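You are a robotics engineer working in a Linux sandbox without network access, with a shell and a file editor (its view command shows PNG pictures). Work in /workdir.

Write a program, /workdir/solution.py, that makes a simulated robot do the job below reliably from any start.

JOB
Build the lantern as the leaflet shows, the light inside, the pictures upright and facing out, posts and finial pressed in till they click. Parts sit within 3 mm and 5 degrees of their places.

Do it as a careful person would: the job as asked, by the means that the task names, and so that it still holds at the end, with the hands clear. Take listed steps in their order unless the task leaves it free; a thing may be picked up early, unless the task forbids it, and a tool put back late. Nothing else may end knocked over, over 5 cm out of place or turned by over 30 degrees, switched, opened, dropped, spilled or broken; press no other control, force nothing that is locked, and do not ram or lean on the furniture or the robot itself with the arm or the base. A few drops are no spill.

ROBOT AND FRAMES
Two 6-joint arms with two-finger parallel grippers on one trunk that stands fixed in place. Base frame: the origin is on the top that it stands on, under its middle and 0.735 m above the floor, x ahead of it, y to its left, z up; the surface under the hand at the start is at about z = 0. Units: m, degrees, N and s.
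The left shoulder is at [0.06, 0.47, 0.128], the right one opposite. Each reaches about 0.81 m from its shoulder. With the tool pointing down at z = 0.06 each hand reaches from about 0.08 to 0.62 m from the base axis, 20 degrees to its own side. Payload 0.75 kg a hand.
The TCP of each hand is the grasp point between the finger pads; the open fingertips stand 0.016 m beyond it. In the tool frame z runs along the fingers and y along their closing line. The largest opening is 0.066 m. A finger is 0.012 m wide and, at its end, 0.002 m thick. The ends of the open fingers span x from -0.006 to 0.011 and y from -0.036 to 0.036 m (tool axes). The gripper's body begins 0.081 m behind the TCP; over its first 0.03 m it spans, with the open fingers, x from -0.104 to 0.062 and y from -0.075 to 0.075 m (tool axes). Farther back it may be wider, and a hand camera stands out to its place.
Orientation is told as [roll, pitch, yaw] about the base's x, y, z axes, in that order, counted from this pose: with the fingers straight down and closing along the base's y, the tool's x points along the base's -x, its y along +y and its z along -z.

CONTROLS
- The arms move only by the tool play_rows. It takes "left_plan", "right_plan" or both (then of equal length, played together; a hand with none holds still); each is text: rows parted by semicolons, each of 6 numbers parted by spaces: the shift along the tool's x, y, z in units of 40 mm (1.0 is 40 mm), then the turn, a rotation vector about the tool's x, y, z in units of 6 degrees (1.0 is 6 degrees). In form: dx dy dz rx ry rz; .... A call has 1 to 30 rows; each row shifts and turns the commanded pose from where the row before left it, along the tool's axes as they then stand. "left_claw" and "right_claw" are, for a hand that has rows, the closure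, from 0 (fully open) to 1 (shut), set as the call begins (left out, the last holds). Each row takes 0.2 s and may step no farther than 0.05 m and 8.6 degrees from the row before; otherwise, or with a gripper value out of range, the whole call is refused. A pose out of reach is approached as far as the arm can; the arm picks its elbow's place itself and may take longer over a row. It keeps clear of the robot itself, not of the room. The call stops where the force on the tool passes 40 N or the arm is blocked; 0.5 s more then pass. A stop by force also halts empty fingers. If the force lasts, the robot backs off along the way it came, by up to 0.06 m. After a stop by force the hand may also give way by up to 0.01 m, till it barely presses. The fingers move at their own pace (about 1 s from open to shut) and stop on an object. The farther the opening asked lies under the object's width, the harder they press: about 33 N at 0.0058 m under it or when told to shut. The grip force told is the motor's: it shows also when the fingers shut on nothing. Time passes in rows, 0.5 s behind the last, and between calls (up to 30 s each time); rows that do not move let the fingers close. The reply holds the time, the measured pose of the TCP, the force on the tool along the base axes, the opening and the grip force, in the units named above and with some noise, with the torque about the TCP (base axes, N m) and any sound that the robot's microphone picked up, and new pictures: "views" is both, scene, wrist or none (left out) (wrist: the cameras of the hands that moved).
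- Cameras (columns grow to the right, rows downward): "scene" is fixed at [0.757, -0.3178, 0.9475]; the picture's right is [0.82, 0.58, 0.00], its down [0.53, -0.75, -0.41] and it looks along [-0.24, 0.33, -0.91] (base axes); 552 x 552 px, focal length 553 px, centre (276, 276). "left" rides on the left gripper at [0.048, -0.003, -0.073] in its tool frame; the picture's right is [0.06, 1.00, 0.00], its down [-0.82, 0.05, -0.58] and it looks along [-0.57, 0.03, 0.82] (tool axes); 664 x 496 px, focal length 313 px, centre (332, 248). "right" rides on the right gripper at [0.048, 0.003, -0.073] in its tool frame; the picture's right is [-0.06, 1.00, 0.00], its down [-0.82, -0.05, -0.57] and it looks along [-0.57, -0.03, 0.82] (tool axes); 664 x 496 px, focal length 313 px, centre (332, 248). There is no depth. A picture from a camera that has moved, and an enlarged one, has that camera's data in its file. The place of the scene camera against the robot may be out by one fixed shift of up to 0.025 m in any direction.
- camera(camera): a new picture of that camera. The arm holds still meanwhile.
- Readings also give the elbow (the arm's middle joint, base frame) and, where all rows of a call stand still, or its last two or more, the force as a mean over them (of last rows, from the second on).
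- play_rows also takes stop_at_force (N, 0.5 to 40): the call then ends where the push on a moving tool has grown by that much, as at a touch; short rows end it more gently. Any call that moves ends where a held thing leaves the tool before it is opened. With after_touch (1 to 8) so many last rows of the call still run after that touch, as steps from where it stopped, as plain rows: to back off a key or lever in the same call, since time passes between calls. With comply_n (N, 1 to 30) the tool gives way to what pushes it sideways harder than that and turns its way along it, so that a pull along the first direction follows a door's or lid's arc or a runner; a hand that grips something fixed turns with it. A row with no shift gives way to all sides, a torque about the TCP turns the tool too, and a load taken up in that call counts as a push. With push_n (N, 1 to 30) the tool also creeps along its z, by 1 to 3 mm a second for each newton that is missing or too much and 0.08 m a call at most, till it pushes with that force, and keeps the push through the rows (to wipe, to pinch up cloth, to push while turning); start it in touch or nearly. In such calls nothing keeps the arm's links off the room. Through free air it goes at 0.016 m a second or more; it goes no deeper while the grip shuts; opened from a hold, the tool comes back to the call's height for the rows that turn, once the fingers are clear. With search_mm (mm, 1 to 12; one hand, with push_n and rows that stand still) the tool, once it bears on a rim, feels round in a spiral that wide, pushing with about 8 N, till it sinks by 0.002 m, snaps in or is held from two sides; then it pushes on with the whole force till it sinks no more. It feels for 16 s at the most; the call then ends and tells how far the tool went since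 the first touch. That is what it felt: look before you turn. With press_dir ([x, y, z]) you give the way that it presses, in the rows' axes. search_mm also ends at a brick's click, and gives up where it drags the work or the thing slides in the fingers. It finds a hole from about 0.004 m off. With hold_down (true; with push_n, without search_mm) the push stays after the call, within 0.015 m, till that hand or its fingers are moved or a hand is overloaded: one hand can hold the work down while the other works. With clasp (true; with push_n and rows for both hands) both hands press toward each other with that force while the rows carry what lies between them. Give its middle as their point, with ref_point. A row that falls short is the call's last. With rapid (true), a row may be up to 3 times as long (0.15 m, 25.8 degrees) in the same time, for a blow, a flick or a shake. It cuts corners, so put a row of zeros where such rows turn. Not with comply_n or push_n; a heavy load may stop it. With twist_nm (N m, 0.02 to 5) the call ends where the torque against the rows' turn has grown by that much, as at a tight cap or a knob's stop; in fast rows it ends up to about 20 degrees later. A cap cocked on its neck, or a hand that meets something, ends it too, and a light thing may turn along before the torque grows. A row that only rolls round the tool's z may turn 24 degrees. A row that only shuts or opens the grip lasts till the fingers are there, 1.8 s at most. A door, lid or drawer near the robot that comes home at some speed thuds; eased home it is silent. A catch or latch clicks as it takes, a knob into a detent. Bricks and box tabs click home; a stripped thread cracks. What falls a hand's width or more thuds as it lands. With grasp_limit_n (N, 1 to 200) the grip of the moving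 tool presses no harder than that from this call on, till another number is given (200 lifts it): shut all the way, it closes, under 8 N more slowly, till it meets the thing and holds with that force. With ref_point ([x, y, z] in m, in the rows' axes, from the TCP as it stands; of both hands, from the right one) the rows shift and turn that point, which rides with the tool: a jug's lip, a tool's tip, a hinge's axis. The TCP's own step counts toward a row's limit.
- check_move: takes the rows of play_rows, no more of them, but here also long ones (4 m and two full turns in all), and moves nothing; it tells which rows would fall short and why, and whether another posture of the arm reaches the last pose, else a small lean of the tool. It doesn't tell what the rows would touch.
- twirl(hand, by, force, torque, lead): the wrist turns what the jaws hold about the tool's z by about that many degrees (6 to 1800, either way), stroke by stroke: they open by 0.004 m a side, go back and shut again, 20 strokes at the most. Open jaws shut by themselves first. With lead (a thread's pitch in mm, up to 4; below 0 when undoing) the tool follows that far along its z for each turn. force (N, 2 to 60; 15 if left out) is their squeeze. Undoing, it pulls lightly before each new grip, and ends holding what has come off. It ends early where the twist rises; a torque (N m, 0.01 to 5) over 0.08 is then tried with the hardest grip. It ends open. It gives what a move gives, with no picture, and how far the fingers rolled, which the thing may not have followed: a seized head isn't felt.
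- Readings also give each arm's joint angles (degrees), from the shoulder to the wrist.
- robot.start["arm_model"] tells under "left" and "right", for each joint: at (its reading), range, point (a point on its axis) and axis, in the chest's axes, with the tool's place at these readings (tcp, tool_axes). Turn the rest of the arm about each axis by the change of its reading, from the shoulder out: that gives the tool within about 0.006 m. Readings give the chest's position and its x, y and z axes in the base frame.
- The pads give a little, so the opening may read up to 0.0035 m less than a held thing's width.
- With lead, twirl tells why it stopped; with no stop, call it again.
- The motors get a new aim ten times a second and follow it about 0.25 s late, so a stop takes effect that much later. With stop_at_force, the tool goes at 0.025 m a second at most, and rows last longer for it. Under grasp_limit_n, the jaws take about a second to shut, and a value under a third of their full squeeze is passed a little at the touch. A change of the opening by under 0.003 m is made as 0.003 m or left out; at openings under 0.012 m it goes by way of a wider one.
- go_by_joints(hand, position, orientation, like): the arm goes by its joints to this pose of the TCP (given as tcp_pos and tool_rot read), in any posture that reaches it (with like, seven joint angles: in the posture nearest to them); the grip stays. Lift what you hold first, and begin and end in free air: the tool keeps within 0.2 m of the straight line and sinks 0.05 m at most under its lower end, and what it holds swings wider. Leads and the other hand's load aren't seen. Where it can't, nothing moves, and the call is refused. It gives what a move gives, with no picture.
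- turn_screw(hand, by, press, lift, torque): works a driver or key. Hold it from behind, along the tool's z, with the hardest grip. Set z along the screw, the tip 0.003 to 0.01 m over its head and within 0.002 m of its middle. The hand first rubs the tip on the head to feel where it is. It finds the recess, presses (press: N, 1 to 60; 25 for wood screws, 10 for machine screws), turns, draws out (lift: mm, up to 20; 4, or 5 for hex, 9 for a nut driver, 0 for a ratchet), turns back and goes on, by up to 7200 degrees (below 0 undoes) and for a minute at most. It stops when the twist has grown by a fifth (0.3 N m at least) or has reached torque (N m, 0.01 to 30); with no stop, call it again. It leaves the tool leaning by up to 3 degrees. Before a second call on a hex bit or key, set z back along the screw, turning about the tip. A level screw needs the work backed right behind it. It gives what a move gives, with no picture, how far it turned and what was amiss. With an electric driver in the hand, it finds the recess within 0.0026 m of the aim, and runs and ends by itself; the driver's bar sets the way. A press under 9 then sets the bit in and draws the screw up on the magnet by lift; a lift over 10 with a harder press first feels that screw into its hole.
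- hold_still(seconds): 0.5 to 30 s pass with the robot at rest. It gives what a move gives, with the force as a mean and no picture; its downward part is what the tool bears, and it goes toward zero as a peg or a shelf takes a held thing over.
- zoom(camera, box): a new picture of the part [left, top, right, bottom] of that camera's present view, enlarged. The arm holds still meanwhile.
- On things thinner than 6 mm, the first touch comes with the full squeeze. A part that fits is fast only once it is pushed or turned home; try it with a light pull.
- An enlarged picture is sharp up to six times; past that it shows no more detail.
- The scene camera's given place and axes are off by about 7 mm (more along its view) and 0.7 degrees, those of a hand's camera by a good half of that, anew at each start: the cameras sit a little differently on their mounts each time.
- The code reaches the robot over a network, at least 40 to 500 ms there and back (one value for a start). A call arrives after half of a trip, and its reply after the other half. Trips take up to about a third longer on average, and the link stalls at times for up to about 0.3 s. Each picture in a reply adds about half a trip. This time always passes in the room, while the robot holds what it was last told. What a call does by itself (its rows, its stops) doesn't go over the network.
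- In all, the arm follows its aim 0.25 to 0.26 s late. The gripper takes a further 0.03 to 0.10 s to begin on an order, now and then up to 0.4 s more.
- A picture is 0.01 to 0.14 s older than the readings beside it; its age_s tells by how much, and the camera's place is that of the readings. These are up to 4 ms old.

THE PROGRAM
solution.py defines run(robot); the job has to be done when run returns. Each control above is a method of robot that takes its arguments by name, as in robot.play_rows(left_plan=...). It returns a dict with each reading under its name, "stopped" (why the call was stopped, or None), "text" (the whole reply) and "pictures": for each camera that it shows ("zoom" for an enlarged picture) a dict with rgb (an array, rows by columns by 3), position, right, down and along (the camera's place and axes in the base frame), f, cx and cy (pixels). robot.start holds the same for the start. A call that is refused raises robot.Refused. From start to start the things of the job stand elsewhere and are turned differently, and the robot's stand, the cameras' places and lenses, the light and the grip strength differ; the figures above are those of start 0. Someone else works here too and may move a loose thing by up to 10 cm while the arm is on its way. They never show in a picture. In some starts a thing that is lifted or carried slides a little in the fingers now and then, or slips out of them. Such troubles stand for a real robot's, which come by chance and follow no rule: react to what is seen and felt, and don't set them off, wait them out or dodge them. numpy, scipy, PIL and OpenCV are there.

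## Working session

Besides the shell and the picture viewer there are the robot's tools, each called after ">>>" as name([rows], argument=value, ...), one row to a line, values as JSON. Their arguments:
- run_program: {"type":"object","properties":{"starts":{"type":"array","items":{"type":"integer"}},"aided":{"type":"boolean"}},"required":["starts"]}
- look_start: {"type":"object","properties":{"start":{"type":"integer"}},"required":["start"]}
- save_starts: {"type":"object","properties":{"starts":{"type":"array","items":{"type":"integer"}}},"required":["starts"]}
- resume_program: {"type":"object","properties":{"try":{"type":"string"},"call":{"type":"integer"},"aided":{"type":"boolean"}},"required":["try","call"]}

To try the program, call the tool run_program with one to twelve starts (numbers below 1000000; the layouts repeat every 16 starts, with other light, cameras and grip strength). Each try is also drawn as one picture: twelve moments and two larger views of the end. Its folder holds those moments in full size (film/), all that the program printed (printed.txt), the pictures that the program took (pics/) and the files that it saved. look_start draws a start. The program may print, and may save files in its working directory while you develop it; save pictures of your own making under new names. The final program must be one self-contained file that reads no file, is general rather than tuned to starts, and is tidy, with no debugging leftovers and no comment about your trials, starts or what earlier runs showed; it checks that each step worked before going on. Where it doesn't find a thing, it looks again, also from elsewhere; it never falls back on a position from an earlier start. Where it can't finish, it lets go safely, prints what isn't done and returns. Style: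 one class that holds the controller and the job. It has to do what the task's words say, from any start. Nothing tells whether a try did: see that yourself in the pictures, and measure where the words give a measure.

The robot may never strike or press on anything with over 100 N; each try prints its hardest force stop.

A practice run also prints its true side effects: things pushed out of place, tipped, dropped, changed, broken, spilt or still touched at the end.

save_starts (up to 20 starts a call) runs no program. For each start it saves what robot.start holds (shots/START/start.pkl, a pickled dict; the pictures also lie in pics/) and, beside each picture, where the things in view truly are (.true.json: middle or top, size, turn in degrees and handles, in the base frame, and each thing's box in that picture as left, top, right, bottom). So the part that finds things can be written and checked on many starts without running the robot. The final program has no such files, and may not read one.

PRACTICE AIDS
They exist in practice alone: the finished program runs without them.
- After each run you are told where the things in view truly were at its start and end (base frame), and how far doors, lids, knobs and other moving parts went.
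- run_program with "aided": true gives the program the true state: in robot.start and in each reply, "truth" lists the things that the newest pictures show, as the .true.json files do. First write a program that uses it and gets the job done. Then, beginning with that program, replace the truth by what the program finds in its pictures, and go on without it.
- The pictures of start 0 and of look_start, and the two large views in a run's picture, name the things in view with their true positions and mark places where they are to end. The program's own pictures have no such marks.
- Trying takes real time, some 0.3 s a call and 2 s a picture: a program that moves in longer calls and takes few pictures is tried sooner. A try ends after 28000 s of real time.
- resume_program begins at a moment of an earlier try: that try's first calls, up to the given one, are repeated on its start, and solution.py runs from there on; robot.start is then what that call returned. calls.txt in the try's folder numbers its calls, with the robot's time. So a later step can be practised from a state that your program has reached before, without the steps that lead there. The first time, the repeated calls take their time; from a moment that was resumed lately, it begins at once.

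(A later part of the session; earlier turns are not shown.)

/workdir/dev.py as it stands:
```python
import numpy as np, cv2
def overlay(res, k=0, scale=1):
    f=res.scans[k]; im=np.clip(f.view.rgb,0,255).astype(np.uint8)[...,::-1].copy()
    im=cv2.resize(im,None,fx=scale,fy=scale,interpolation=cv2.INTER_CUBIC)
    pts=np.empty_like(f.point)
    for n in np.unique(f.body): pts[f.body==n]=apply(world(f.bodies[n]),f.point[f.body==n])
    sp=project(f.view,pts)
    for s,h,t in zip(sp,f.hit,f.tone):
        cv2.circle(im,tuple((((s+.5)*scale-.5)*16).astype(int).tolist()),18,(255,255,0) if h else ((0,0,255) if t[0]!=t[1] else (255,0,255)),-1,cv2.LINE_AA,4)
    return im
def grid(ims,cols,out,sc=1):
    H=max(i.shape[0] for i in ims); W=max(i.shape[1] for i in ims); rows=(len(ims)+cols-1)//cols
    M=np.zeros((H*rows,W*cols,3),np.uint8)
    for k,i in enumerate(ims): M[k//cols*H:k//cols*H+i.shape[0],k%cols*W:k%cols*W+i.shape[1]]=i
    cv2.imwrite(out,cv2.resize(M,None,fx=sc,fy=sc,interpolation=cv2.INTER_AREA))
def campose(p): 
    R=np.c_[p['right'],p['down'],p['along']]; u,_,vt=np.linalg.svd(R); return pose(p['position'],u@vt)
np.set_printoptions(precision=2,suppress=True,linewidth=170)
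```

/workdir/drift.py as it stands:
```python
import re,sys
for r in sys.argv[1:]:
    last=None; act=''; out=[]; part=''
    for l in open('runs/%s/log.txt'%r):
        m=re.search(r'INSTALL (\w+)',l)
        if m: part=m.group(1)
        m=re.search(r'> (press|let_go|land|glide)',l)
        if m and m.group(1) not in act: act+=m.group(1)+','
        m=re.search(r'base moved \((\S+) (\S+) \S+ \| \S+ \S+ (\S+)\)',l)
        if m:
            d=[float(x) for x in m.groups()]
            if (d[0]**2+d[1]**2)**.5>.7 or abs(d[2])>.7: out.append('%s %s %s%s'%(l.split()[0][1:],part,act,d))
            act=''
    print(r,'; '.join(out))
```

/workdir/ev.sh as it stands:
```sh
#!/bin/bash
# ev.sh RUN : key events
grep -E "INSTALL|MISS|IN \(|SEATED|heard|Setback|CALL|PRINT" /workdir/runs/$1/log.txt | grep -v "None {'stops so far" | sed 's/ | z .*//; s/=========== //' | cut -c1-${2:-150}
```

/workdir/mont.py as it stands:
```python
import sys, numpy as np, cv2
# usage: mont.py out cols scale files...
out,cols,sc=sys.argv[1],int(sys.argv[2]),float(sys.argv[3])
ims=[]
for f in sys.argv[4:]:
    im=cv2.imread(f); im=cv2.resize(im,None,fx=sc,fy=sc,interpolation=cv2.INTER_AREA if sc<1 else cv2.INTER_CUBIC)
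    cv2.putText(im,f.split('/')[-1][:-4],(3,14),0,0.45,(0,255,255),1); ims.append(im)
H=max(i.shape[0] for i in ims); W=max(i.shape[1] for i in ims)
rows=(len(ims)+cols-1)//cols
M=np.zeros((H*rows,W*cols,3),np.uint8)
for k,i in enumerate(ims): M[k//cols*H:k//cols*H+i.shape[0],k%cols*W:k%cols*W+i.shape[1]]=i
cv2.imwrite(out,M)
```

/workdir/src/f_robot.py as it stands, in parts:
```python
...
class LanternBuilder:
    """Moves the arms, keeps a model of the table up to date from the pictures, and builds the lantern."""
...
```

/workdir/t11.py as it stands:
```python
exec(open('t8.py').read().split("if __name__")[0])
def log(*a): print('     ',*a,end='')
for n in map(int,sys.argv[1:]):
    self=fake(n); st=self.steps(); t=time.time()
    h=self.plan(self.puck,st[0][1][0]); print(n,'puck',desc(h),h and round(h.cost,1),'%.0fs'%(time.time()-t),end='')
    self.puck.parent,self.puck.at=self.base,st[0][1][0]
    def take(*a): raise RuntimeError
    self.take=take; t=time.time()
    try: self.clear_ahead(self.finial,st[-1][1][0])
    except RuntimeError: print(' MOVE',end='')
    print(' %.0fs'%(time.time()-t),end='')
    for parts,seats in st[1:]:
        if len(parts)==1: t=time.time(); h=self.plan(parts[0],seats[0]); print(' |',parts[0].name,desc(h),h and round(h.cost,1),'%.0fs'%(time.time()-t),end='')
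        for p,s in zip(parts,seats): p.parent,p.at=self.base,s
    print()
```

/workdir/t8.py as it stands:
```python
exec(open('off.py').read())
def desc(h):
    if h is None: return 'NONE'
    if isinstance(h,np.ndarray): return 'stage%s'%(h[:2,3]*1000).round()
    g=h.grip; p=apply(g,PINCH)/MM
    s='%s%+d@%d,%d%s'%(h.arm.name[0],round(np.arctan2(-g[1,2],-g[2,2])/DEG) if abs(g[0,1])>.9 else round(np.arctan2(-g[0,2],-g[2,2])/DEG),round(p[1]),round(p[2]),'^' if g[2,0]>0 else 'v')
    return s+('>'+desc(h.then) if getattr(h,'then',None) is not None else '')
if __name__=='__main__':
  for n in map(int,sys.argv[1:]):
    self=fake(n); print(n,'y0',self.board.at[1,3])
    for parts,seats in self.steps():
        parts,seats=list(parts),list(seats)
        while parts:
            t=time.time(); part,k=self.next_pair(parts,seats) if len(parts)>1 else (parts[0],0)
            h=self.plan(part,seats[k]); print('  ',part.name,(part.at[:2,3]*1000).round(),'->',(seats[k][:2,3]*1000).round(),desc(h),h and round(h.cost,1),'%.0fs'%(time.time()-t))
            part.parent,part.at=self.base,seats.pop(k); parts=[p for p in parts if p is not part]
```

>>> run_program(starts=[17,18,20,23,24,25,26,27,28,29,30,31])

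```text
start 17: the program ran to its end; ended at 954 s after 675 calls; force stops 0; side effects: none; picture: runs/025_start17/film.png
truly, at the start (base frame, m): light puck middle [0.647, 0.041, 0.017], turned 152.0 degrees; picture panel middle [0.557, 0.008, 0.051], turned 90.0 degrees; picture panel middle [0.557, 0.11, 0.051], turned 90.0 degrees; picture panel middle [0.472, 0.008, 0.051], turned 90.0 degrees; picture panel middle [0.472, 0.11, 0.051], turned 90.0 degrees; lantern roof middle [0.38, -0.315, 0.03], turned 90.0 degrees; corner post middle [0.555, -0.245, 0.061], turned 90.0 degrees; corner post middle [0.555, -0.315, 0.061], turned 90.0 degrees; corner post middle [0.477, -0.245, 0.061], turned 90.0 degrees; corner post middle [0.477, -0.315, 0.061], turned 90.0 degrees; finial middle [0.431, -0.218, 0.02], turned -33.0 degrees; leaflet middle [0.186, -0.109, 0.133], turned 91.0 degrees; lantern base middle [0.47, -0.12, 0.02], turned 90.0 degrees; lantern kit board middle [0.47, -0.12, 0.013], turned 90.0 degrees
truly, at the end (base frame, m): picture panel middle [0.455, -0.168, 0.069], turned 3.0 degrees; picture panel middle [0.451, -0.092, 0.069], turned -176.0 degrees; picture panel middle [0.491, -0.128, 0.069], turned 94.0 degrees; lantern roof middle [0.454, -0.131, 0.128], turned -86.0 degrees; corner post middle [0.413, -0.095, 0.068], turned -176.0 degrees; corner post middle [0.418, -0.171, 0.068], turned 94.0 degrees; corner post middle [0.489, -0.09, 0.068], turned 95.0 degrees; corner post middle [0.494, -0.166, 0.068], turned -86.0 degrees; finial middle [0.454, -0.131, 0.156], turned -150.0 degrees; lantern base middle [0.453, -0.13, 0.02], turned 94.0 degrees; leaflet middle [0.186, -0.109, 0.133], turned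 91.0 degrees
Setback: the panel is not where it was.
Setback: the panel is not where it was.
Setback: the panel is not where it was.
real 1606 s, cpu 186 s

start 18: the program ran to its end; ended at 864 s after 567 calls; force stops 0; side effects: none; picture: runs/025_start18/film.png
truly, at the start (base frame, m): light puck middle [0.638, -0.032, 0.023], turned -43.0 degrees; picture panel middle [0.557, 0.058, 0.051], turned 90.0 degrees; picture panel middle [0.557, 0.16, 0.051], turned 90.0 degrees; picture panel middle [0.472, 0.058, 0.051], turned 90.0 degrees; picture panel middle [0.472, 0.16, 0.051], turned 90.0 degrees; lantern roof middle [0.38, -0.265, 0.03], turned 90.0 degrees; corner post middle [0.555, -0.195, 0.061], turned 90.0 degrees; corner post middle [0.555, -0.265, 0.061], turned 90.0 degrees; corner post middle [0.477, -0.195, 0.061], turned 90.0 degrees; corner post middle [0.477, -0.265, 0.061], turned 90.0 degrees; finial middle [0.337, 0.089, 0.02], turned -74.0 degrees; leaflet middle [0.166, -0.08, 0.133], turned 92.0 degrees; lantern base middle [0.47, -0.07, 0.02], turned 90.0 degrees; lantern kit board middle [0.47, -0.07, 0.013], turned 90.0 degrees
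truly, at the end (base frame, m): picture panel middle [0.511, -0.071, 0.069], turned 90.0 degrees; lantern roof middle [0.473, -0.07, 0.128], turned -90.0 degrees; corner post middle [0.511, -0.108, 0.068], turned 90.0 degrees; corner post middle [0.435, -0.108, 0.068], turned 90.0 degrees; corner post middle [0.511, -0.032, 0.068], turned 90.0 degrees; corner post middle [0.435, -0.032, 0.068], turned -90.0 degrees; finial middle [0.473, -0.07, 0.156], turned -178.0 degrees
Setback: the post caught on the rim.
real 1425 s, cpu 112 s

start 20: the program ran to its end; ended at 901 s after 620 calls; force stops 0; side effects: none; picture: runs/025_start20/film.png
truly, at the start (base frame, m): light puck middle [0.595, 0.002, 0.028], turned -98.0 degrees; picture panel middle [0.557, 0.108, 0.051], turned 90.0 degrees; picture panel middle [0.557, 0.21, 0.051], turned 90.0 degrees; picture panel middle [0.472, 0.108, 0.051], turned 90.0 degrees; picture panel middle [0.472, 0.21, 0.051], turned 90.0 degrees; lantern roof middle [0.452, -0.312, 0.03], turned -33.0 degrees; corner post middle [0.555, -0.145, 0.061], turned 90.0 degrees; corner post middle [0.555, -0.215, 0.061], turned 90.0 degrees; corner post middle [0.477, -0.145, 0.061], turned 90.0 degrees; corner post middle [0.477, -0.215, 0.061], turned 90.0 degrees; finial middle [0.39, -0.06, 0.02], turned -25.0 degrees; leaflet middle [0.194, -0.047, 0.133], turned 86.0 degrees; lantern base middle [0.47, -0.02, 0.02], turned 90.0 degrees; lantern kit board middle [0.47, -0.02, 0.013], turned 90.0 degrees
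truly, at the end (base frame, m): picture panel middle [0.462, 0.012, 0.069], turned -180.0 degrees; picture panel middle [0.5, -0.026, 0.069], turned 90.0 degrees; picture panel middle [0.424, -0.027, 0.069], turned -90.0 degrees; lantern roof middle [0.462, -0.027, 0.128], turned 90.0 degrees; corner post middle [0.5, -0.064, 0.068], turned 91.0 degrees; corner post middle [0.424, -0.064, 0.068], turned 90.0 degrees; corner post middle [0.5, 0.012, 0.068], turned 90.0 degrees; corner post middle [0.424, 0.012, 0.068], turned 90.0 degrees; finial middle [0.462, -0.027, 0.156], turned -106.0 degrees
real 1481 s, cpu 129 s

start 23: the program ran to its end; ended at 963 s after 595 calls; force stops 0; side effects: none; picture: runs/025_start23/film.png
truly, at the start (base frame, m): light puck middle [0.638, -0.24, 0.023], turned -171.0 degrees; picture panel middle [0.557, 0.058, 0.051], turned 90.0 degrees; picture panel middle [0.557, 0.16, 0.051], turned 90.0 degrees; picture panel middle [0.472, 0.058, 0.051], turned 90.0 degrees; picture panel middle [0.472, 0.16, 0.051], turned 90.0 degrees; lantern roof middle [0.376, -0.231, 0.03], turned 75.0 degrees; corner post middle [0.555, -0.195, 0.061], turned 90.0 degrees; corner post middle [0.555, -0.265, 0.061], turned 90.0 degrees; corner post middle [0.477, -0.195, 0.061], turned 90.0 degrees; corner post middle [0.477, -0.265, 0.061], turned 90.0 degrees; finial middle [0.462, 0.254, 0.009], turned 36.0 degrees; leaflet middle [0.185, -0.066, 0.133], turned 86.0 degrees; lantern base middle [0.47, -0.07, 0.02], turned 90.0 degrees; lantern kit board middle [0.47, -0.07, 0.013], turned 90.0 degrees
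truly, at the end (base frame, m): picture panel middle [0.505, -0.074, 0.069], turned 89.0 degrees; picture panel middle [0.467, -0.035, 0.069], turned 179.0 degrees; lantern roof middle [0.467, -0.072, 0.128], turned -91.0 degrees; corner post middle [0.429, -0.034, 0.068], turned 179.0 degrees; corner post middle [0.428, -0.11, 0.068], turned 89.0 degrees; corner post middle [0.505, -0.036, 0.068], turned 0.0 degrees; corner post middle [0.504, -0.112, 0.068], turned 180.0 degrees; finial middle [0.467, -0.072, 0.156], turned -145.0 degrees
real 1563 s, cpu 113 s

start 24: the program ran to its end; ended at 920 s after 571 calls; force stops 0; side effects: none; picture: runs/025_start24/film.png
truly, at the start (base frame, m): light puck middle [0.522, -0.355, 0.028], turned -38.0 degrees; picture panel middle [0.557, 0.058, 0.051], turned 90.0 degrees; picture panel middle [0.557, 0.16, 0.051], turned 90.0 degrees; picture panel middle [0.472, 0.058, 0.051], turned 90.0 degrees; picture panel middle [0.472, 0.16, 0.051], turned 90.0 degrees; lantern roof middle [0.38, -0.265, 0.03], turned 90.0 degrees; corner post middle [0.555, -0.195, 0.061], turned 90.0 degrees; corner post middle [0.555, -0.265, 0.061], turned 90.0 degrees; corner post middle [0.477, -0.195, 0.061], turned 90.0 degrees; corner post middle [0.477, -0.265, 0.061], turned 90.0 degrees; finial middle [0.421, -0.149, 0.02], turned -98.0 degrees
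truly, at the end (base frame, m): picture panel middle [0.503, -0.074, 0.069], turned 91.0 degrees; picture panel middle [0.465, -0.036, 0.069], turned -180.0 degrees; lantern roof middle [0.465, -0.075, 0.128], turned -90.0 degrees; corner post middle [0.504, -0.112, 0.068], turned 90.0 degrees; corner post middle [0.428, -0.113, 0.068], turned 90.0 degrees; corner post middle [0.503, -0.036, 0.068], turned 1.0 degrees; corner post middle [0.427, -0.037, 0.068], turned -89.0 degrees; finial middle [0.465, -0.075, 0.156], turned -150.0 degrees
Setback: the roof is not where it was.
real 1507 s, cpu 157 s

start 25: the program ran to its end; ended at 958 s after 622 calls; force stops 0; side effects: none; picture: runs/025_start25/film.png
truly, at the start (base frame, m): light puck middle [0.359, 0.003, 0.028], turned 102.0 degrees; picture panel middle [0.557, 0.058, 0.051], turned 90.0 degrees; picture panel middle [0.557, 0.16, 0.051], turned 90.0 degrees; picture panel middle [0.472, 0.058, 0.051], turned 90.0 degrees; picture panel middle [0.472, 0.16, 0.051], turned 90.0 degrees; lantern roof middle [0.543, -0.346, 0.03], turned 2.0 degrees; corner post middle [0.555, -0.195, 0.061], turned 90.0 degrees; corner post middle [0.555, -0.265, 0.061], turned 90.0 degrees; corner post middle [0.477, -0.195, 0.061], turned 90.0 degrees; corner post middle [0.477, -0.265, 0.061], turned 90.0 degrees; finial middle [0.652, 0.122, 0.009], turned 174.0 degrees
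truly, at the end (base frame, m): picture panel middle [0.428, -0.073, 0.069], turned -89.0 degrees; picture panel middle [0.504, -0.071, 0.069], turned 91.0 degrees; picture panel middle [0.465, -0.034, 0.069], turned -179.0 degrees; lantern roof middle [0.466, -0.073, 0.128], turned 91.0 degrees; corner post middle [0.427, -0.035, 0.068], turned -179.0 degrees; corner post middle [0.429, -0.111, 0.068], turned 91.0 degrees; corner post middle [0.503, -0.033, 0.068], turned 91.0 degrees; corner post middle [0.505, -0.109, 0.068], turned -179.0 degrees; finial middle [0.466, -0.073, 0.156], turned -130.0 degrees
real 1607 s, cpu 158 s

start 26: the program ran to its end; ended at 751 s after 546 calls; force stops 0; side effects: none; picture: runs/025_start26/film.png
truly, at the start (base frame, m): light puck middle [0.356, -0.009, 0.028], turned -139.0 degrees; picture panel middle [0.557, 0.058, 0.051], turned 90.0 degrees; picture panel middle [0.557, 0.16, 0.051], turned 90.0 degrees; picture panel middle [0.472, 0.058, 0.051], turned 90.0 degrees; picture panel middle [0.472, 0.16, 0.051], turned 90.0 degrees; lantern roof middle [0.469, -0.359, 0.03], turned 172.0 degrees; corner post middle [0.555, -0.195, 0.061], turned 90.0 degrees; corner post middle [0.555, -0.265, 0.061], turned 90.0 degrees; corner post middle [0.477, -0.195, 0.061], turned 90.0 degrees; corner post middle [0.477, -0.265, 0.061], turned 90.0 degrees; finial middle [0.641, -0.054, 0.009], turned 120.0 degrees
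truly, at the end (base frame, m): picture panel middle [0.468, -0.033, 0.069], turned -179.0 degrees; picture panel middle [0.507, -0.07, 0.069], turned 91.0 degrees; picture panel middle [0.431, -0.071, 0.069], turned -89.0 degrees; lantern roof middle [0.469, -0.07, 0.128], turned 1.0 degrees; corner post middle [0.43, -0.033, 0.068], turned -179.0 degrees; corner post middle [0.432, -0.109, 0.068], turned 91.0 degrees; corner post middle [0.506, -0.031, 0.068], turned 2.0 degrees; corner post middle [0.508, -0.107, 0.068], turned 92.0 degrees; finial middle [0.469, -0.07, 0.156], turned -161.0 degrees
real 1287 s, cpu 134 s

start 27: the program ran to its end; ended at 120 s after 70 calls; force stops 0; side effects: none; picture: runs/025_start27/film.png
truly, at the start (base frame, m): light puck middle [0.606, 0.1, 0.028], turned -15.0 degrees; picture panel middle [0.557, 0.108, 0.051], turned 90.0 degrees; picture panel middle [0.557, 0.21, 0.051], turned 90.0 degrees; picture panel middle [0.472, 0.108, 0.051], turned 90.0 degrees; picture panel middle [0.472, 0.21, 0.051], turned 90.0 degrees; lantern roof middle [0.388, -0.181, 0.03], turned -72.0 degrees; corner post middle [0.555, -0.145, 0.061], turned 90.0 degrees; corner post middle [0.555, -0.215, 0.061], turned 90.0 degrees; corner post middle [0.477, -0.145, 0.061], turned 90.0 degrees; corner post middle [0.477, -0.215, 0.061], turned 90.0 degrees; finial middle [0.393, 0.262, 0.02], turned -65.0 degrees; lantern base middle [0.47, -0.02, 0.02], turned 90.0 degrees; lantern kit board middle [0.47, -0.02, 0.013], turned 90.0 degrees; leaflet middle [0.165, -0.039, 0.133], turned 93.0 degrees
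truly, at the end (base frame, m): light puck middle [0.606, 0.1, 0.028], turned -15.0 degrees; picture panel middle [0.557, 0.108, 0.051], turned 90.0 degrees; picture panel middle [0.557, 0.21, 0.051], turned 90.0 degrees; picture panel middle [0.472, 0.108, 0.051], turned 90.0 degrees; picture panel middle [0.472, 0.21, 0.051], turned 90.0 degrees; lantern roof middle [0.388, -0.181, 0.03], turned -72.0 degrees; corner post middle [0.555, -0.145, 0.061], turned 90.0 degrees; corner post middle [0.555, -0.215, 0.061], turned 90.0 degrees; corner post middle [0.477, -0.145, 0.061], turned 90.0 degrees; corner post middle [0.477, -0.215, 0.061], turned 90.0 degrees; finial middle [0.393, 0.262, 0.02], turned -65.0 degrees; lantern base middle [0.47, -0.02, 0.02], turned 90.0 degrees; lantern kit board middle [0.47, -0.02, 0.013], turned 90.0 degrees
Setback: the puck is not where it was.
Setback: the puck is not where it was.
Setback: the puck is not where it was.
Setback: the puck is not where it was.
RuntimeError: the puck could not be put in
real 242 s, cpu 47 s

start 28: the program ran to its end; ended at 901 s after 621 calls; force stops 0; side effects: none; picture: runs/025_start28/film.png
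truly, at the start (base frame, m): light puck middle [0.376, 0.109, 0.028], turned -75.0 degrees; picture panel middle [0.557, 0.058, 0.051], turned 90.0 degrees; picture panel middle [0.557, 0.16, 0.051], turned 90.0 degrees; picture panel middle [0.472, 0.058, 0.051], turned 90.0 degrees; picture panel middle [0.472, 0.16, 0.051], turned 90.0 degrees; lantern roof middle [0.479, -0.364, 0.03], turned -70.0 degrees; corner post middle [0.555, -0.195, 0.061], turned 90.0 degrees; corner post middle [0.555, -0.265, 0.061], turned 90.0 degrees; corner post middle [0.477, -0.195, 0.061], turned 90.0 degrees; corner post middle [0.477, -0.265, 0.061], turned 90.0 degrees; finial middle [0.609, 0.111, 0.02], turned -106.0 degrees; leaflet middle [0.187, -0.064, 0.133], turned 93.0 degrees; lantern base middle [0.47, -0.07, 0.02], turned 90.0 degrees; lantern kit board middle [0.47, -0.07, 0.013], turned 90.0 degrees
truly, at the end (base frame, m): picture panel middle [0.505, -0.072, 0.069], turned 91.0 degrees; picture panel middle [0.468, -0.111, 0.069], turned 1.0 degrees; picture panel middle [0.466, -0.034, 0.069], turned -179.0 degrees; lantern roof middle [0.467, -0.073, 0.128], turned 91.0 degrees; corner post middle [0.429, -0.035, 0.068], turned -179.0 degrees; corner post middle [0.43, -0.111, 0.068], turned 91.0 degrees; corner post middle [0.505, -0.034, 0.068], turned 92.0 degrees; corner post middle [0.506, -0.11, 0.068], turned -179.0 degrees; finial middle [0.467, -0.073, 0.156], turned -91.0 degrees
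Setback: the puck caught on the rim.
real 1488 s, cpu 144 s

start 29: the program ran to its end; ended at 974 s after 639 calls; force stops 0; side effects: none; picture: runs/025_start29/film.png
truly, at the start (base frame, m): light puck middle [0.582, -0.079, 0.028], turned -105.0 degrees; picture panel middle [0.557, 0.058, 0.051], turned 90.0 degrees; picture panel middle [0.557, 0.16, 0.051], turned 90.0 degrees; picture panel middle [0.472, 0.058, 0.051], turned 90.0 degrees; picture panel middle [0.472, 0.16, 0.051], turned 90.0 degrees; lantern roof middle [0.374, -0.223, 0.03], turned 10.0 degrees; corner post middle [0.555, -0.195, 0.061], turned 90.0 degrees; corner post middle [0.555, -0.265, 0.061], turned 90.0 degrees; corner post middle [0.477, -0.195, 0.061], turned 90.0 degrees; corner post middle [0.477, -0.265, 0.061], turned 90.0 degrees; finial middle [0.526, 0.107, 0.02], turned -78.0 degrees; leaflet middle [0.18, -0.089, 0.133], turned 91.0 degrees; lantern base middle [0.47, -0.07, 0.02], turned 90.0 degrees; lantern kit board middle [0.47, -0.07, 0.013], turned 90.0 degrees
truly, at the end (base frame, m): picture panel middle [0.46, -0.037, 0.069], turned -177.0 degrees; picture panel middle [0.464, -0.113, 0.069], turned 3.0 degrees; picture panel middle [0.5, -0.073, 0.069], turned 93.0 degrees; lantern roof middle [0.462, -0.074, 0.128], turned 93.0 degrees; corner post middle [0.422, -0.039, 0.068], turned -177.0 degrees; corner post middle [0.426, -0.115, 0.068], turned 93.0 degrees; corner post middle [0.498, -0.035, 0.068], turned 93.0 degrees; corner post middle [0.502, -0.111, 0.068], turned -177.0 degrees; finial middle [0.462, -0.074, 0.156], turned 109.0 degrees
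Setback: the panel caught on a post.
real 1572 s, cpu 145 s

start 30: the program ran to its end; ended at 894 s after 510 calls; force stops 0; side effects: none; picture: runs/025_start30/film.png
truly, at the start (base frame, m): light puck middle [0.399, 0.12, 0.028], turned -9.0 degrees; picture panel middle [0.557, 0.058, 0.051], turned 90.0 degrees; picture panel middle [0.557, 0.16, 0.051], turned 90.0 degrees; picture panel middle [0.472, 0.058, 0.051], turned 90.0 degrees; picture panel middle [0.472, 0.16, 0.051], turned 90.0 degrees; lantern roof middle [0.362, -0.251, 0.03], turned 1.0 degrees; corner post middle [0.555, -0.195, 0.061], turned 90.0 degrees; corner post middle [0.555, -0.265, 0.061], turned 90.0 degrees; corner post middle [0.477, -0.195, 0.061], turned 90.0 degrees; corner post middle [0.477, -0.265, 0.061], turned 90.0 degrees; finial middle [0.505, 0.242, 0.011], turned 94.0 degrees; leaflet middle [0.187, -0.071, 0.133], turned 87.0 degrees; lantern base middle [0.47, -0.07, 0.02], turned 90.0 degrees; lantern kit board middle [0.47, -0.07, 0.013], turned 90.0 degrees
truly, at the end (base frame, m): picture panel middle [0.505, -0.071, 0.069], turned 91.0 degrees; picture panel middle [0.429, -0.072, 0.069], turned -89.0 degrees; picture panel middle [0.468, -0.109, 0.069], turned 1.0 degrees; picture panel middle [0.467, -0.033, 0.069], turned -179.0 degrees; lantern roof middle [0.467, -0.072, 0.128], turned -178.0 degrees; corner post middle [0.429, -0.035, 0.068], turned -178.0 degrees; corner post middle [0.43, -0.111, 0.068], turned 92.0 degrees; corner post middle [0.504, -0.033, 0.068], turned 2.0 degrees; corner post middle [0.506, -0.109, 0.068], turned 91.0 degrees; finial middle [0.504, 0.242, 0.011], turned 116.0 degrees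; lantern base middle [0.467, -0.072, 0.02], turned 91.0 degrees; lantern kit board middle [0.47, -0.07, 0.013], turned 90.0 degrees; leaflet middle [0.187, -0.071, 0.133], turned 87.0 degrees
Setback: no grip brings the finial to its place.
Setback: no grip brings the finial to its place.
Setback: no grip brings the finial to its place.
Setback: no grip brings the finial to its place.
RuntimeError: the finial could not be put in
real 1463 s, cpu 126 s

start 31: the program ran to its end; ended at 95 s after 56 calls; force stops 0; side effects: lantern puck is still touched; picture: runs/025_start31/film.png
truly, at the start (base frame, m): light puck middle [0.631, -0.028, 0.024], turned -178.0 degrees; picture panel middle [0.557, 0.058, 0.051], turned 90.0 degrees; picture panel middle [0.557, 0.16, 0.051], turned 90.0 degrees; picture panel middle [0.472, 0.058, 0.051], turned 90.0 degrees; picture panel middle [0.472, 0.16, 0.051], turned 90.0 degrees; lantern roof middle [0.522, -0.352, 0.03], turned -16.0 degrees; corner post middle [0.555, -0.195, 0.061], turned 90.0 degrees; corner post middle [0.555, -0.265, 0.061], turned 90.0 degrees; corner post middle [0.477, -0.195, 0.061], turned 90.0 degrees; corner post middle [0.477, -0.265, 0.061], turned 90.0 degrees; finial middle [0.561, 0.225, 0.02], turned -155.0 degrees; leaflet middle [0.178, -0.08, 0.133], turned 95.0 degrees; lantern base middle [0.47, -0.07, 0.02], turned 90.0 degrees; lantern kit board middle [0.47, -0.07, 0.013], turned 90.0 degrees
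truly, at the end (base frame, m): light puck middle [0.632, -0.029, 0.07], turned -178.0 degrees; picture panel middle [0.557, 0.058, 0.051], turned 90.0 degrees; picture panel middle [0.557, 0.16, 0.051], turned 90.0 degrees; picture panel middle [0.472, 0.058, 0.051], turned 90.0 degrees; picture panel middle [0.472, 0.16, 0.051], turned 90.0 degrees; lantern roof middle [0.522, -0.352, 0.03], turned -16.0 degrees; corner post middle [0.555, -0.195, 0.061], turned 90.0 degrees; corner post middle [0.555, -0.265, 0.061], turned 90.0 degrees; corner post middle [0.477, -0.195, 0.061], turned 90.0 degrees; corner post middle [0.477, -0.265, 0.061], turned 90.0 degrees; finial middle [0.561, 0.225, 0.02], turned -155.0 degrees; lantern base middle [0.47, -0.07, 0.02], turned 90.0 degrees; lantern kit board middle [0.47, -0.07, 0.013], turned 90.0 degrees; leaflet middle [0.178, -0.08, 0.133], turned 95.0 degrees
Setback: the puck is not where it was.
Setback: the right arm has no clear way.
Setback: the right arm has no clear way.
Setback: the right arm has no clear way.
RuntimeError: the puck could not be put in
real 247 s, cpu 61 s
```

```bash
cd /workdir && cp -r src src_025
show() { grep -v "drive\|^\[[0-9]* t[0-9]*\]      \(left\|right\|scene\|base\) moved" runs/$1/log.txt | awk -v a=$2 -v b=$3 '{n=substr($1,2)+0} n>=a && n<=b' | cut -c1-${4:-185}; }; declare -f show > show.sh; show 025_start27 5 45; echo; show 025_start31 20 56
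```

```text
[11 t11] > find roof [ns,ns]
[12 t11] recognise #1 roof [ 0.39 -0.2   0.02] 0.93 [388.6 -198.7 13.3 | z -0.01 0.00 1.00 y -0.31 0.95 -0.01]
[12 t11] < find True
[12 t11] > find puck [ns,ns]
[13 t11] recognise #2 puck [0.61 0.08 0.04] 1.00 [607.4 81.1 11.2 | z 0.01 0.01 1.00 y 0.09 1.00 -0.01]
[13 t11] < find True
[13 t11] > find finial [ns,ns]
[14 t11] recognise #3 finial [0.4  0.24 0.02] 1.00 [387.3 240.7 19.2 | z 0.91 0.42 -0.01 y -0.42 0.91 0.03]
[14 t11] < find True
[14 t11] > travel left [440.9 131.6 211.0 | z -0.00 -0.64 -0.77 y 1.00 -0.00 0.00]
[16 t20] measure #4 left:0.94/302
[16 t20] > travel right [440.9 -208.4 211.0 | z -0.00 0.64 -0.77 y -1.00 0.00 0.00]
[18 t24] measure #5 right:0.90/365
[19 t24] review base 0.97/179
[20 t24] review roof 0.92/213
[21 t24] review puck 1.00/94
[22 t24] review finial 1.00/25
[23 t24] review base 0.97/179
[24 t24] review roof 0.92/214
[25 t24] review puck 1.00/94
[26 t24] review finial 1.00/25
[26 t24] CHECKPOINT puck 26
[26 t24] =========== INSTALL puck [-0.0 -0.0 -10.0 | z 0.00 0.00 1.00 y 0.00 1.00 0.00]
[26 t24] > take left puck [-2.2 2.3 31.1 | z 0.44 -0.13 -0.89 y -0.13 0.97 -0.21]
[26 t24] > reach_for left puck [-2.2 2.3 31.1 | z 0.44 -0.13 -0.89 y -0.13 0.97 -0.21]
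[26 t24] > travel left [588.2 107.7 78.0 | z 0.42 -0.17 -0.89 y -0.04 0.98 -0.21] left_claw=0.09091
[29 t43] measure #6 left:0.99/135 scene:1.00/125
[29 t43]      puck moved (-0.2 -0.2 0.9 | 0.0 0.1 -0.0) sd (0.2 0.3 0.5 | 0.6 0.6 0.0) sup 0.99/82 [606.5 97.9 12.2 | z 0.01 0.00 1.00 y 0.09 1.00 -0.01]
[29 t43] > glide left [599.0 103.0 55.7 | z 0.42 -0.17 -0.89 y -0.05 0.98 -0.21]
[31 t46] measure #7 left:1.00/110
[31 t46] PRINT Setback: the puck is not where it was.
[32 t46] review base 0.96/147
[33 t46] review roof 0.92/210
[34 t46] review finial 1.00/51
[34 t46] > find puck <generator object LanternBuilder.search_views at 0x7f6209f2fcd0>
[37 t46] recognise #8 puck [0.61 0.1  0.04] 1.00 [606.2 97.8 10.2 | z 0.01 0.00 1.00 y 0.03 1.00 -0.01]
[37 t46] < find True
[37 t46] CHECKPOINT puck 37
[37 t46] =========== INSTALL puck [-0.0 -0.0 -10.0 | z 0.00 0.00 1.00 y 0.00 1.00 0.00]
[37 t46] > take left puck [-4.0 0.5 30.8 | z 0.57 -0.07 -0.82 y 0.13 0.99 -0.00]
[37 t46] > reach_for left puck [-4.0 0.5 30.8 | z 0.57 -0.07 -0.82 y 0.13 0.99 -0.00]
[37 t46] > travel left [602.5 98.6 81.1 | z 0.56 -0.09 -0.82 y 0.16 0.99 -0.01] left_claw=0.09091
[40 t61] measure #9 left:0.99/85 scene:0.96/104
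[40 t61]      puck moved (-0.1 0.4 0.1 | 0.7 1.3 -0.0) sd (0.3 0.3 2.0 | 0.9 1.1 0.0) sup 0.90/30 [606.1 98.3 10.3 | z 0.03 -0.01 1.00 y 0.03 1.00 0.01]
[40 t61] > glide left [603.2 98.7 55.3 | z 0.54 -0.08 -0.84 y 0.16 0.99 0.00]
[42 t64] measure #10 left:0.94/141
[42 t64] PRINT Setback: the puck is not where it was.
[43 t64] review base 0.98/162
[44 t64] review roof 0.92/213
[45 t64] review finial 1.00/51
[45 t64] > find puck <generator object LanternBuilder.search_views at 0x7f6209f2fcd0>

[20 t23] review roof 0.85/206
[21 t23] review puck 1.00/89
[22 t23] review finial 0.98/43
[23 t23] review base 0.87/187
[24 t23] review roof 0.85/205
[25 t23] review puck 1.00/89
[26 t23] review finial 0.98/43
[26 t23] CHECKPOINT puck 26
[26 t23] =========== INSTALL puck [-0.0 -0.0 -10.0 | z 0.00 0.00 1.00 y 0.00 1.00 0.00]
[26 t23] > take right puck [-8.1 -4.7 27.2 | z 0.78 0.45 -0.42 y -0.50 0.87 0.00]
[26 t23] > reach_for right puck [-8.1 -4.7 27.2 | z 0.78 0.45 -0.42 y -0.50 0.87 0.00]
[26 t23] > travel right [609.6 -51.8 59.8 | z 0.47 0.48 -0.74 y -0.48 0.84 0.25] right_claw=0.09091
[29 t40] measure #6 right:0.80/136 scene:0.99/138
[29 t40]      puck moved (-0.1 0.7 -1.2 | -0.2 0.2 0.1) sd (0.3 0.3 0.3 | 0.6 0.7 0.3) sup 0.83/121 [622.5 -27.0 1.3 | z 0.47 0.01 0.88 y -0.05 1.00 0.01]
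[29 t40] > glide right [621.9 -38.5 39.5 | z 0.47 0.48 -0.74 y -0.48 0.84 0.25]
[31 t42] measure #7 right:0.72/112
[31 t42]      puck moved (-0.1 -0.0 0.1 | -0.0 -0.1 0.0) sd (0.5 0.6 0.4 | 0.8 0.8 0.4) sup 0.44/55 [622.4 -27.1 1.4 | z 0.47 0.01 0.88 y -0.05 1.00 0.01]
[31 t42] PRINT Setback: the puck is not where it was.
[32 t42] review base 0.99/62
[33 t42] review roof 0.85/208
[34 t42] review finial 1.00/44
[34 t42] > find puck <generator object LanternBuilder.search_views at 0x7f386392fcd0>
[37 t42] recognise #8 puck [ 0.64 -0.03  0.04] 1.00 [622.8 -28.0 5.2 | z 0.49 0.01 0.87 y 0.28 0.94 -0.17]
[37 t42] < find True
[37 t42] CHECKPOINT puck 37
[37 t42] =========== INSTALL puck [-0.0 -0.0 -10.0 | z 0.00 0.00 1.00 y 0.00 1.00 0.00]
[37 t42] > take right puck [-5.7 -7.5 27.2 | z 0.55 0.72 -0.42 y -0.79 0.61 0.00]
[37 t42] > reach_for right puck [-5.7 -7.5 27.2 | z 0.55 0.72 -0.42 y -0.79 0.61 0.00]
[37 t42] > travel right [611.4 -52.7 62.6 | z 0.45 0.49 -0.74 y -0.48 0.83 0.26] right_claw=0.09091
[40 t56] measure #9 right:0.90/157 scene:0.97/129
[40 t56]      puck moved (0.9 -1.7 4.7 | -1.7 -0.5 1.0) sd (0.3 0.3 0.3 | 0.6 0.8 0.3) sup 0.97/127 [623.7 -29.7 9.9 | z 0.48 0.04 0.87 y 0.27 0.94 -0.19]
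[40 t56] > glide right [623.8 -40.6 48.2 | z 0.45 0.48 -0.75 y -0.50 0.83 0.23]
[42 t58] measure #10 right:0.93/124
[42 t58]      puck moved (0.0 -0.0 0.2 | 0.3 -0.0 -0.2) sd (0.4 0.6 0.4 | 0.6 0.7 0.3) sup 0.83/54 [623.7 -29.7 10.1 | z 0.48 0.04 0.87 y 0.27 0.94 -0.19]
[42 t58] > glide right [630.1 -33.9 37.9 | z 0.45 0.48 -0.75 y -0.50 0.83 0.24]
[43 t60] > glide right [630.1 -33.9 37.9 | z 0.45 0.48 -0.75 y -0.50 0.83 0.24]
[44 t61] > glide right [630.1 -33.9 37.9 | z 0.45 0.48 -0.75 y -0.50 0.83 0.24]
[47 t65]   claw right 0.0 -> 42.1 33.2
[47 t65] > glide right [628.6 -34.5 68.8 | z 0.44 0.48 -0.75 y -0.50 0.83 0.24] step=0.008
[50 t68] measure #11 right:0.96/137 scene:0.99/77
[50 t68]      puck moved (0.4 0.2 0.3 | -0.3 -0.3 0.6) sd (0.3 0.1 0.2 | 0.2 0.9 0.4) sup 0.94/88 [624.7 -30.2 46.0 | z 0.48 0.02 0.87 y 0.28 0.94 -0.18]
[50 t68] > lay_down right [361.2 -330.0 13.0 | z 0.00 0.00 1.00 y -0.99 0.13 0.00]
[50 t68] > travel right [367.6 -336.5 71.4 | z -0.63 0.64 -0.43 y -0.71 -0.71 -0.01]
[50 t68] PRINT Setback: the right arm has no clear way.
[51 t68] review base 0.96/67
[52 t68] review roof 0.85/207
[53 t68] review finial 1.00/44
[53 t68] CHECKPOINT puck 53
[53 t68] =========== INSTALL puck [-0.0 -0.0 -10.0 | z 0.00 0.00 1.00 y 0.00 1.00 0.00]
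[53 t68] > lay_down right [361.2 -330.0 13.0 | z 0.00 0.00 1.00 y -0.99 0.13 0.00]
[53 t68] > travel right [367.6 -336.5 71.4 | z -0.63 0.64 -0.43 y -0.71 -0.71 -0.01]
[53 t68] PRINT Setback: the right arm has no clear way.
[54 t68] review base 0.96/67
[55 t68] review roof 0.85/207
[56 t68] review finial 1.00/44
[56 t68] CHECKPOINT puck 56
[56 t68] =========== INSTALL puck [-0.0 -0.0 -10.0 | z 0.00 0.00 1.00 y 0.00 1.00 0.00]
[56 t68] > lay_down right [361.2 -330.0 13.0 | z 0.00 0.00 1.00 y -0.99 0.13 0.00]
[56 t68] > travel right [367.6 -336.5 71.4 | z -0.63 0.64 -0.43 y -0.71 -0.71 -0.01]
[56 t68] PRINT Setback: the right arm has no clear way.
[56 t68] Traceback (most recent call last):
[56 t68] PRINT RuntimeError: the puck could not be put in
[56 t68] PRINT real 247 s, cpu 61 s
```

```bash
cd /workdir && python3 mont.py v/a.jpg 3 0.65 runs/025_start27/ov/00{6_0,7_0,9_0}* runs/025_start31/ov/00{6_0,6_1,7_0}* runs/025_start31/ov/00{8_0,9_0}* runs/025_start31/ov/010_0*; . ./show.sh; show 025_start31 5 19 | grep -i "puck\|measure"; grep "moved" runs/025_start31/log.txt | head -12 | cut -c1-150
```

```text
[12 t11] > find puck [ns,ns]
[13 t11] recognise #2 puck [ 0.63 -0.01  0.04] 1.00 [613.6 -11.2 2.5 | z 0.47 0.01 0.88 y -0.05 1.00 0.01]
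[16 t18] measure #4 left:0.90/270
[18 t23] measure #5 right:0.93/283
[16 t18]      left moved (-6.9 15.3 4.2 | -2.2 1.7 4.1) sd (0.3 0.4 0.4 | 0.1 0.1 0.1)
[16 t18]      right moved (-7.7 0.4 -1.0 | -0.5 0.3 0.5) sd (2.1 15.0 1.8 | 1.6 2.4 1.6)
[16 t18]      base moved (0.4 0.1 -0.0 | -0.0 -0.0 -0.1) sd (0.3 0.3 0.0 | 0.0 0.0 0.3) sup 0.96/61 [463.0 -53.5 29.0 | z 0.00 0.00 1.00 y 0.00 1.00 -
[18 t23]      left moved (0.0 0.0 -0.0 | -0.0 0.0 0.0) sd (0.5 0.6 0.8 | 0.1 0.1 0.1)
[18 t23]      right moved (-10.9 17.8 -8.3 | -2.7 -0.4 0.6) sd (0.3 0.2 0.3 | 0.1 0.1 0.1)
[18 t23]      base moved (0.1 -0.2 -0.0 | -0.0 -0.0 0.1) sd (0.2 0.2 0.0 | 0.0 0.0 0.3) sup 0.94/70 [463.1 -53.7 29.0 | z -0.00 0.00 1.00 y 0.00 1.00 
[29 t40]      right moved (0.7 1.9 3.0 | 0.4 -0.6 -0.1) sd (0.1 0.3 0.2 | 0.1 0.2 0.1)
[29 t40]      scene moved (0.5 0.9 0.4 | -0.0 -0.0 0.2) sd (2.2 2.2 1.5 | 0.1 0.1 0.1)
[29 t40]      puck moved (-0.1 0.7 -1.2 | -0.2 0.2 0.1) sd (0.3 0.3 0.3 | 0.6 0.7 0.3) sup 0.83/121 [622.5 -27.0 1.3 | z 0.47 0.01 0.88 y -0.05 1.00 0
[31 t42]      right moved (0.6 0.2 0.2 | -0.0 -0.1 0.0) sd (0.2 0.7 0.2 | 0.1 0.3 0.1)
[31 t42]      puck moved (-0.1 -0.0 0.1 | -0.0 -0.1 0.0) sd (0.5 0.6 0.4 | 0.8 0.8 0.4) sup 0.44/55 [622.4 -27.1 1.4 | z 0.47 0.01 0.88 y -0.05 1.00 0
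[40 t56]      right moved (-0.2 -0.4 -0.4 | -0.1 0.0 0.0) sd (0.1 0.3 0.2 | 0.1 0.1 0.1)
```

View /workdir/v/a.jpg

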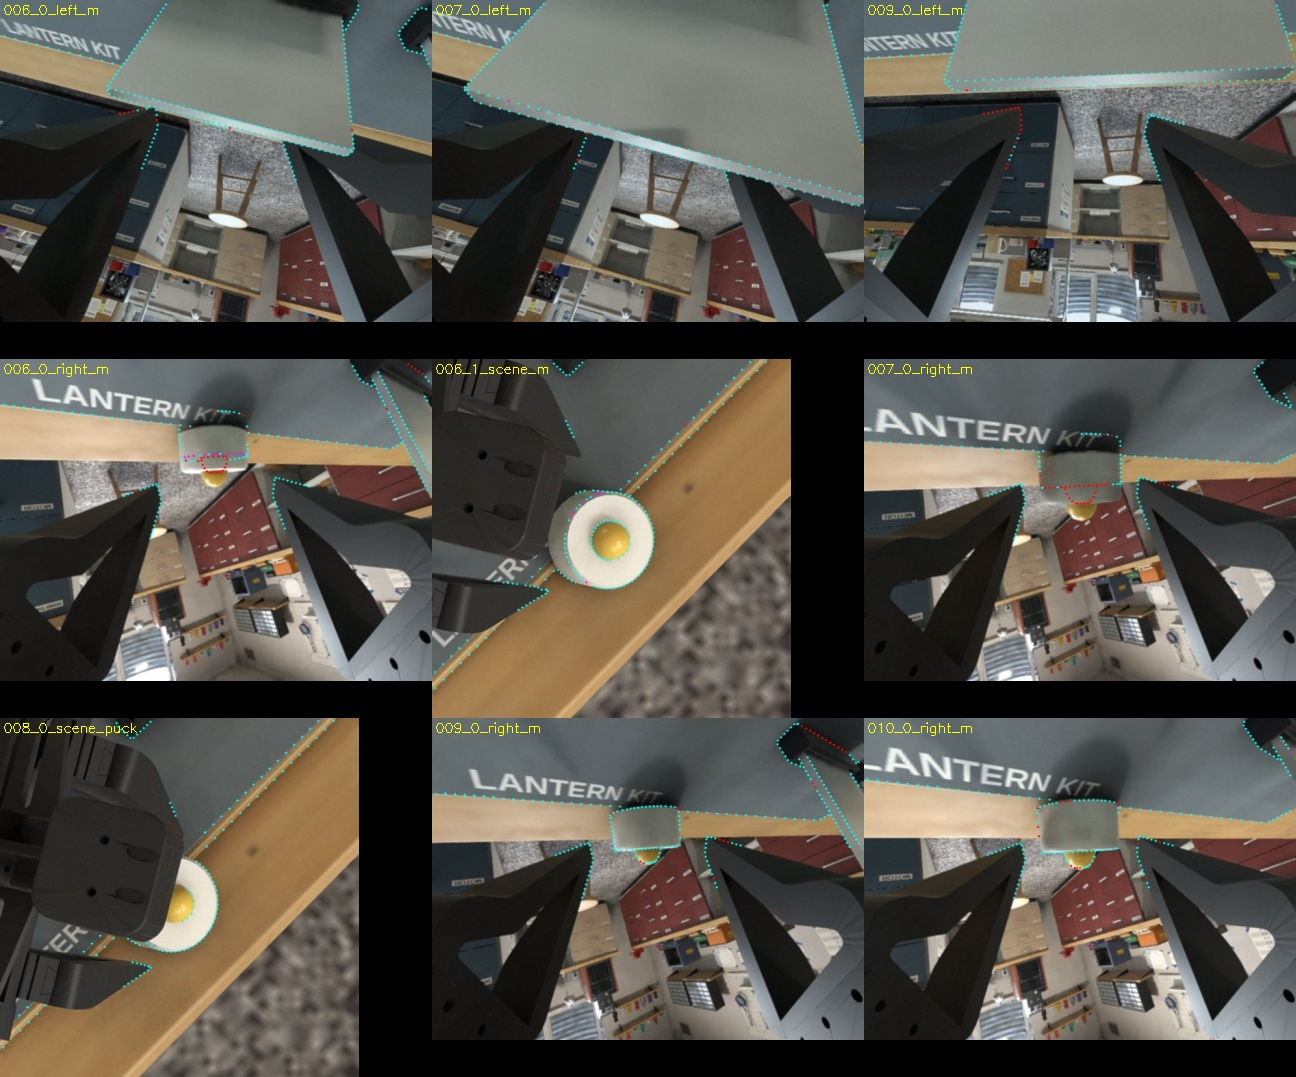

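```bash
cd /workdir && cat >> off.py <<'E'
def ck(run,call):
    self=LanternBuilder.__new__(LanternBuilder); vars(self).update(pickle.load(open('/workdir/runs/%s/ck/%d.pkl'%(run,call),'rb'))[0]); return self
E
. ./show.sh; for s in 17 18 24 28 29; do echo == $s; grep -n "Setback" runs/025_start$s/log.txt | cut -c1-100; done; grep -h "review" runs/025_*/log.txt | awk '{split($5,a,"/"); if (a[1]<0.6) print}' | head -20; for s in 17 24; do n=$(grep -m1 Setback runs/025_start$s/log.txt | sed 's/^\[\([0-9]*\).*/\1/'); show 025_start$s $((n-8)) $((n+8)) 170; echo; done
```

```text
== 17
545:[302 t419] PRINT Setback: the panel is not where it was.
831:[455 t628] PRINT Setback: the panel is not where it was.
926:[503 t690] PRINT Setback: the panel is not where it was.
== 18
195:[110 t172] PRINT Setback: the post caught on the rim.
== 24
802:[442 t692] PRINT Setback: the roof is not where it was.
== 28
111:[64 t85] PRINT Setback: the puck caught on the rim.
== 29
759:[413 t609] PRINT Setback: the panel caught on a post.
[153 t217] review finial 0.00/0
[458 t628] review finial 0.00/0
[197 t284] review finial 0.00/0
[240 t342] review finial 0.00/0
[131 t220] review finial 0.00/0
[499 t795] review finial 0.00/0
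[157 t254] review finial 0.00/0
[294 t393] review base 0.97/206
[295 t393] review roof 0.87/186
[296 t393] review finial 0.93/31
[296 t393] CHECKPOINT panel 296
[296 t393] =========== INSTALL panel [0.0 38.0 0.0 | z 0.00 0.00 1.00 y -1.00 0.00 0.00]
[296 t393] > take right panel [0.0 -29.0 77.6 | z -0.00 0.50 -0.87 y 1.00 0.00 0.00]
[296 t393] > reach_for right panel [0.0 -29.0 77.6 | z -0.00 0.50 -0.87 y 1.00 0.00 0.00]
[296 t393] > travel left [360.1 469.9 258.1 | z 0.00 0.00 -1.00 y 0.00 1.00 0.00]
[298 t408] > travel right [475.3 -38.2 123.1 | z -0.05 0.50 -0.86 y 1.00 0.02 -0.05] right_claw=0.7121
[302 t419] measure #60 right:0.84/341 scene:0.80/273
[302 t419]      panel moved (0.2 0.1 0.3 | 0.1 -6.9 -0.1) sd (0.5 0.5 0.4 | 0.4 0.4 0.2) sup 1.00/94 [469.0 10.8 11.3 | z -0.07 -0.00 1.00 y -0.02 1.00 0.00]
[302 t419] PRINT Setback: the panel is not where it was.
[303 t419] review base 0.85/119
[304 t419] review roof 0.87/186
[305 t419] review finial 0.96/31
[305 t419] CHECKPOINT panel 305
[305 t419] =========== INSTALL panel [0.0 38.0 0.0 | z 0.00 0.00 1.00 y -1.00 0.00 0.00]
[305 t419] > take right panel [-0.0 -29.0 77.6 | z 0.00 0.50 -0.87 y 1.00 0.00 -0.00]
[305 t419] > reach_for right panel [-0.0 -29.0 77.6 | z 0.00 0.50 -0.87 y 1.00 0.00 -0.00]
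[305 t419] > travel right [462.0 -38.6 123.2 | z 0.05 0.50 -0.86 y 1.00 0.02 0.07] right_claw=0.7121
[308 t424] measure #61 right:0.87/273 scene:0.83/335
[308 t424]      panel moved (0.2 -0.2 0.1 | -0.2 -0.1 0.0) sd (0.4 0.4 0.4 | 0.4 0.3 0.2) sup 0.99/92 [469.1 10.6 11.4 | z -0.07 -0.00 1.00 y -0.02 1.00 -0.00]
[308 t424] > glide right [463.3 -25.4 100.9 | z 0.05 0.50 -0.86 y 1.00 0.02 0.07]
[310 t426] measure #62 right:0.78/303
[310 t426]      panel moved (0.1 -0.0 -0.0 | -0.0 -0.1 0.1) sd (0.4 0.6 0.7 | 0.5 0.3 0.2) sup 1.00/40 [469.2 10.6 11.4 | z -0.07 0.00 1.00 y -0.02 1.00 -0.00]
[310 t426] > glide right [464.0 -18.4 88.8 | z 0.05 0.50 -0.86 y 1.00 0.02 0.07]

[436 t674] measure #87 left:0.88/446 right:0.96/404 scene:0.92/577
[436 t674]      panel moved (0.2 0.3 0.2 | 0.0 0.1 0.1) sd (0.4 0.1 0.1 | 0.1 0.3 0.1) sup 1.00/128 [464.8 -36.2 29.5 | z 0.00 -0.00 1.00 y -1.00 -0.04 0.00]
[436 t674]    SEATED True (0.3 -0.2 0.2 | 0.1 -0.0 0.1)
[436 t674] ahead 12.5 None
[437 t674] review base 0.97/395
[438 t674] review roof 0.90/67
[439 t674] review finial 1.00/26
[439 t674] CHECKPOINT roof 439
[439 t674] =========== INSTALL roof [0.0 0.0 80.0 | z 0.00 0.00 1.00 y 0.00 1.00 0.00]
[439 t674] > take right roof [6.4 3.7 41.1 | z -0.30 -0.17 -0.94 y -0.50 0.87 -0.00]
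[439 t674] > reach_for right roof [6.4 3.7 41.1 | z -0.30 -0.17 -0.94 y -0.50 0.87 -0.00]
[439 t674] > travel right [401.0 -257.1 91.8 | z -0.28 -0.18 -0.94 y -0.52 0.86 -0.01] right_claw=0.3939
[442 t692] measure #88 right:0.66/328 scene:0.87/206
[442 t692]      roof moved (8.9 -1.2 -1.8 | 0.0 0.5 1.7) sd (0.2 0.5 0.5 | 1.0 0.4 0.4) sup 0.30/186 [392.7 -269.2 11.2 | z -0.00 0.00 1.00 y -0.05 1.00 -0.00]
[442 t692] PRINT Setback: the roof is not where it was.
[443 t692] review base 0.97/390
[444 t692] review finial 1.00/40
[444 t692] > find roof <generator object LanternBuilder.search_views at 0x7f584b7afe00>
[447 t692] recognise #89 roof [ 0.43 -0.3   0.02] 0.26 [431.0 -295.0 11.3 | z 0.03 -0.02 1.00 y -0.04 1.00 0.02]
[447 t692] > travel left [359.8 470.2 257.7 | z 0.00 0.00 -1.00 y 0.00 1.00 0.00]
[449 t706] > travel right [360.2 -469.8 257.7 | z 0.00 0.00 -1.00 y 0.00 1.00 0.00]
```

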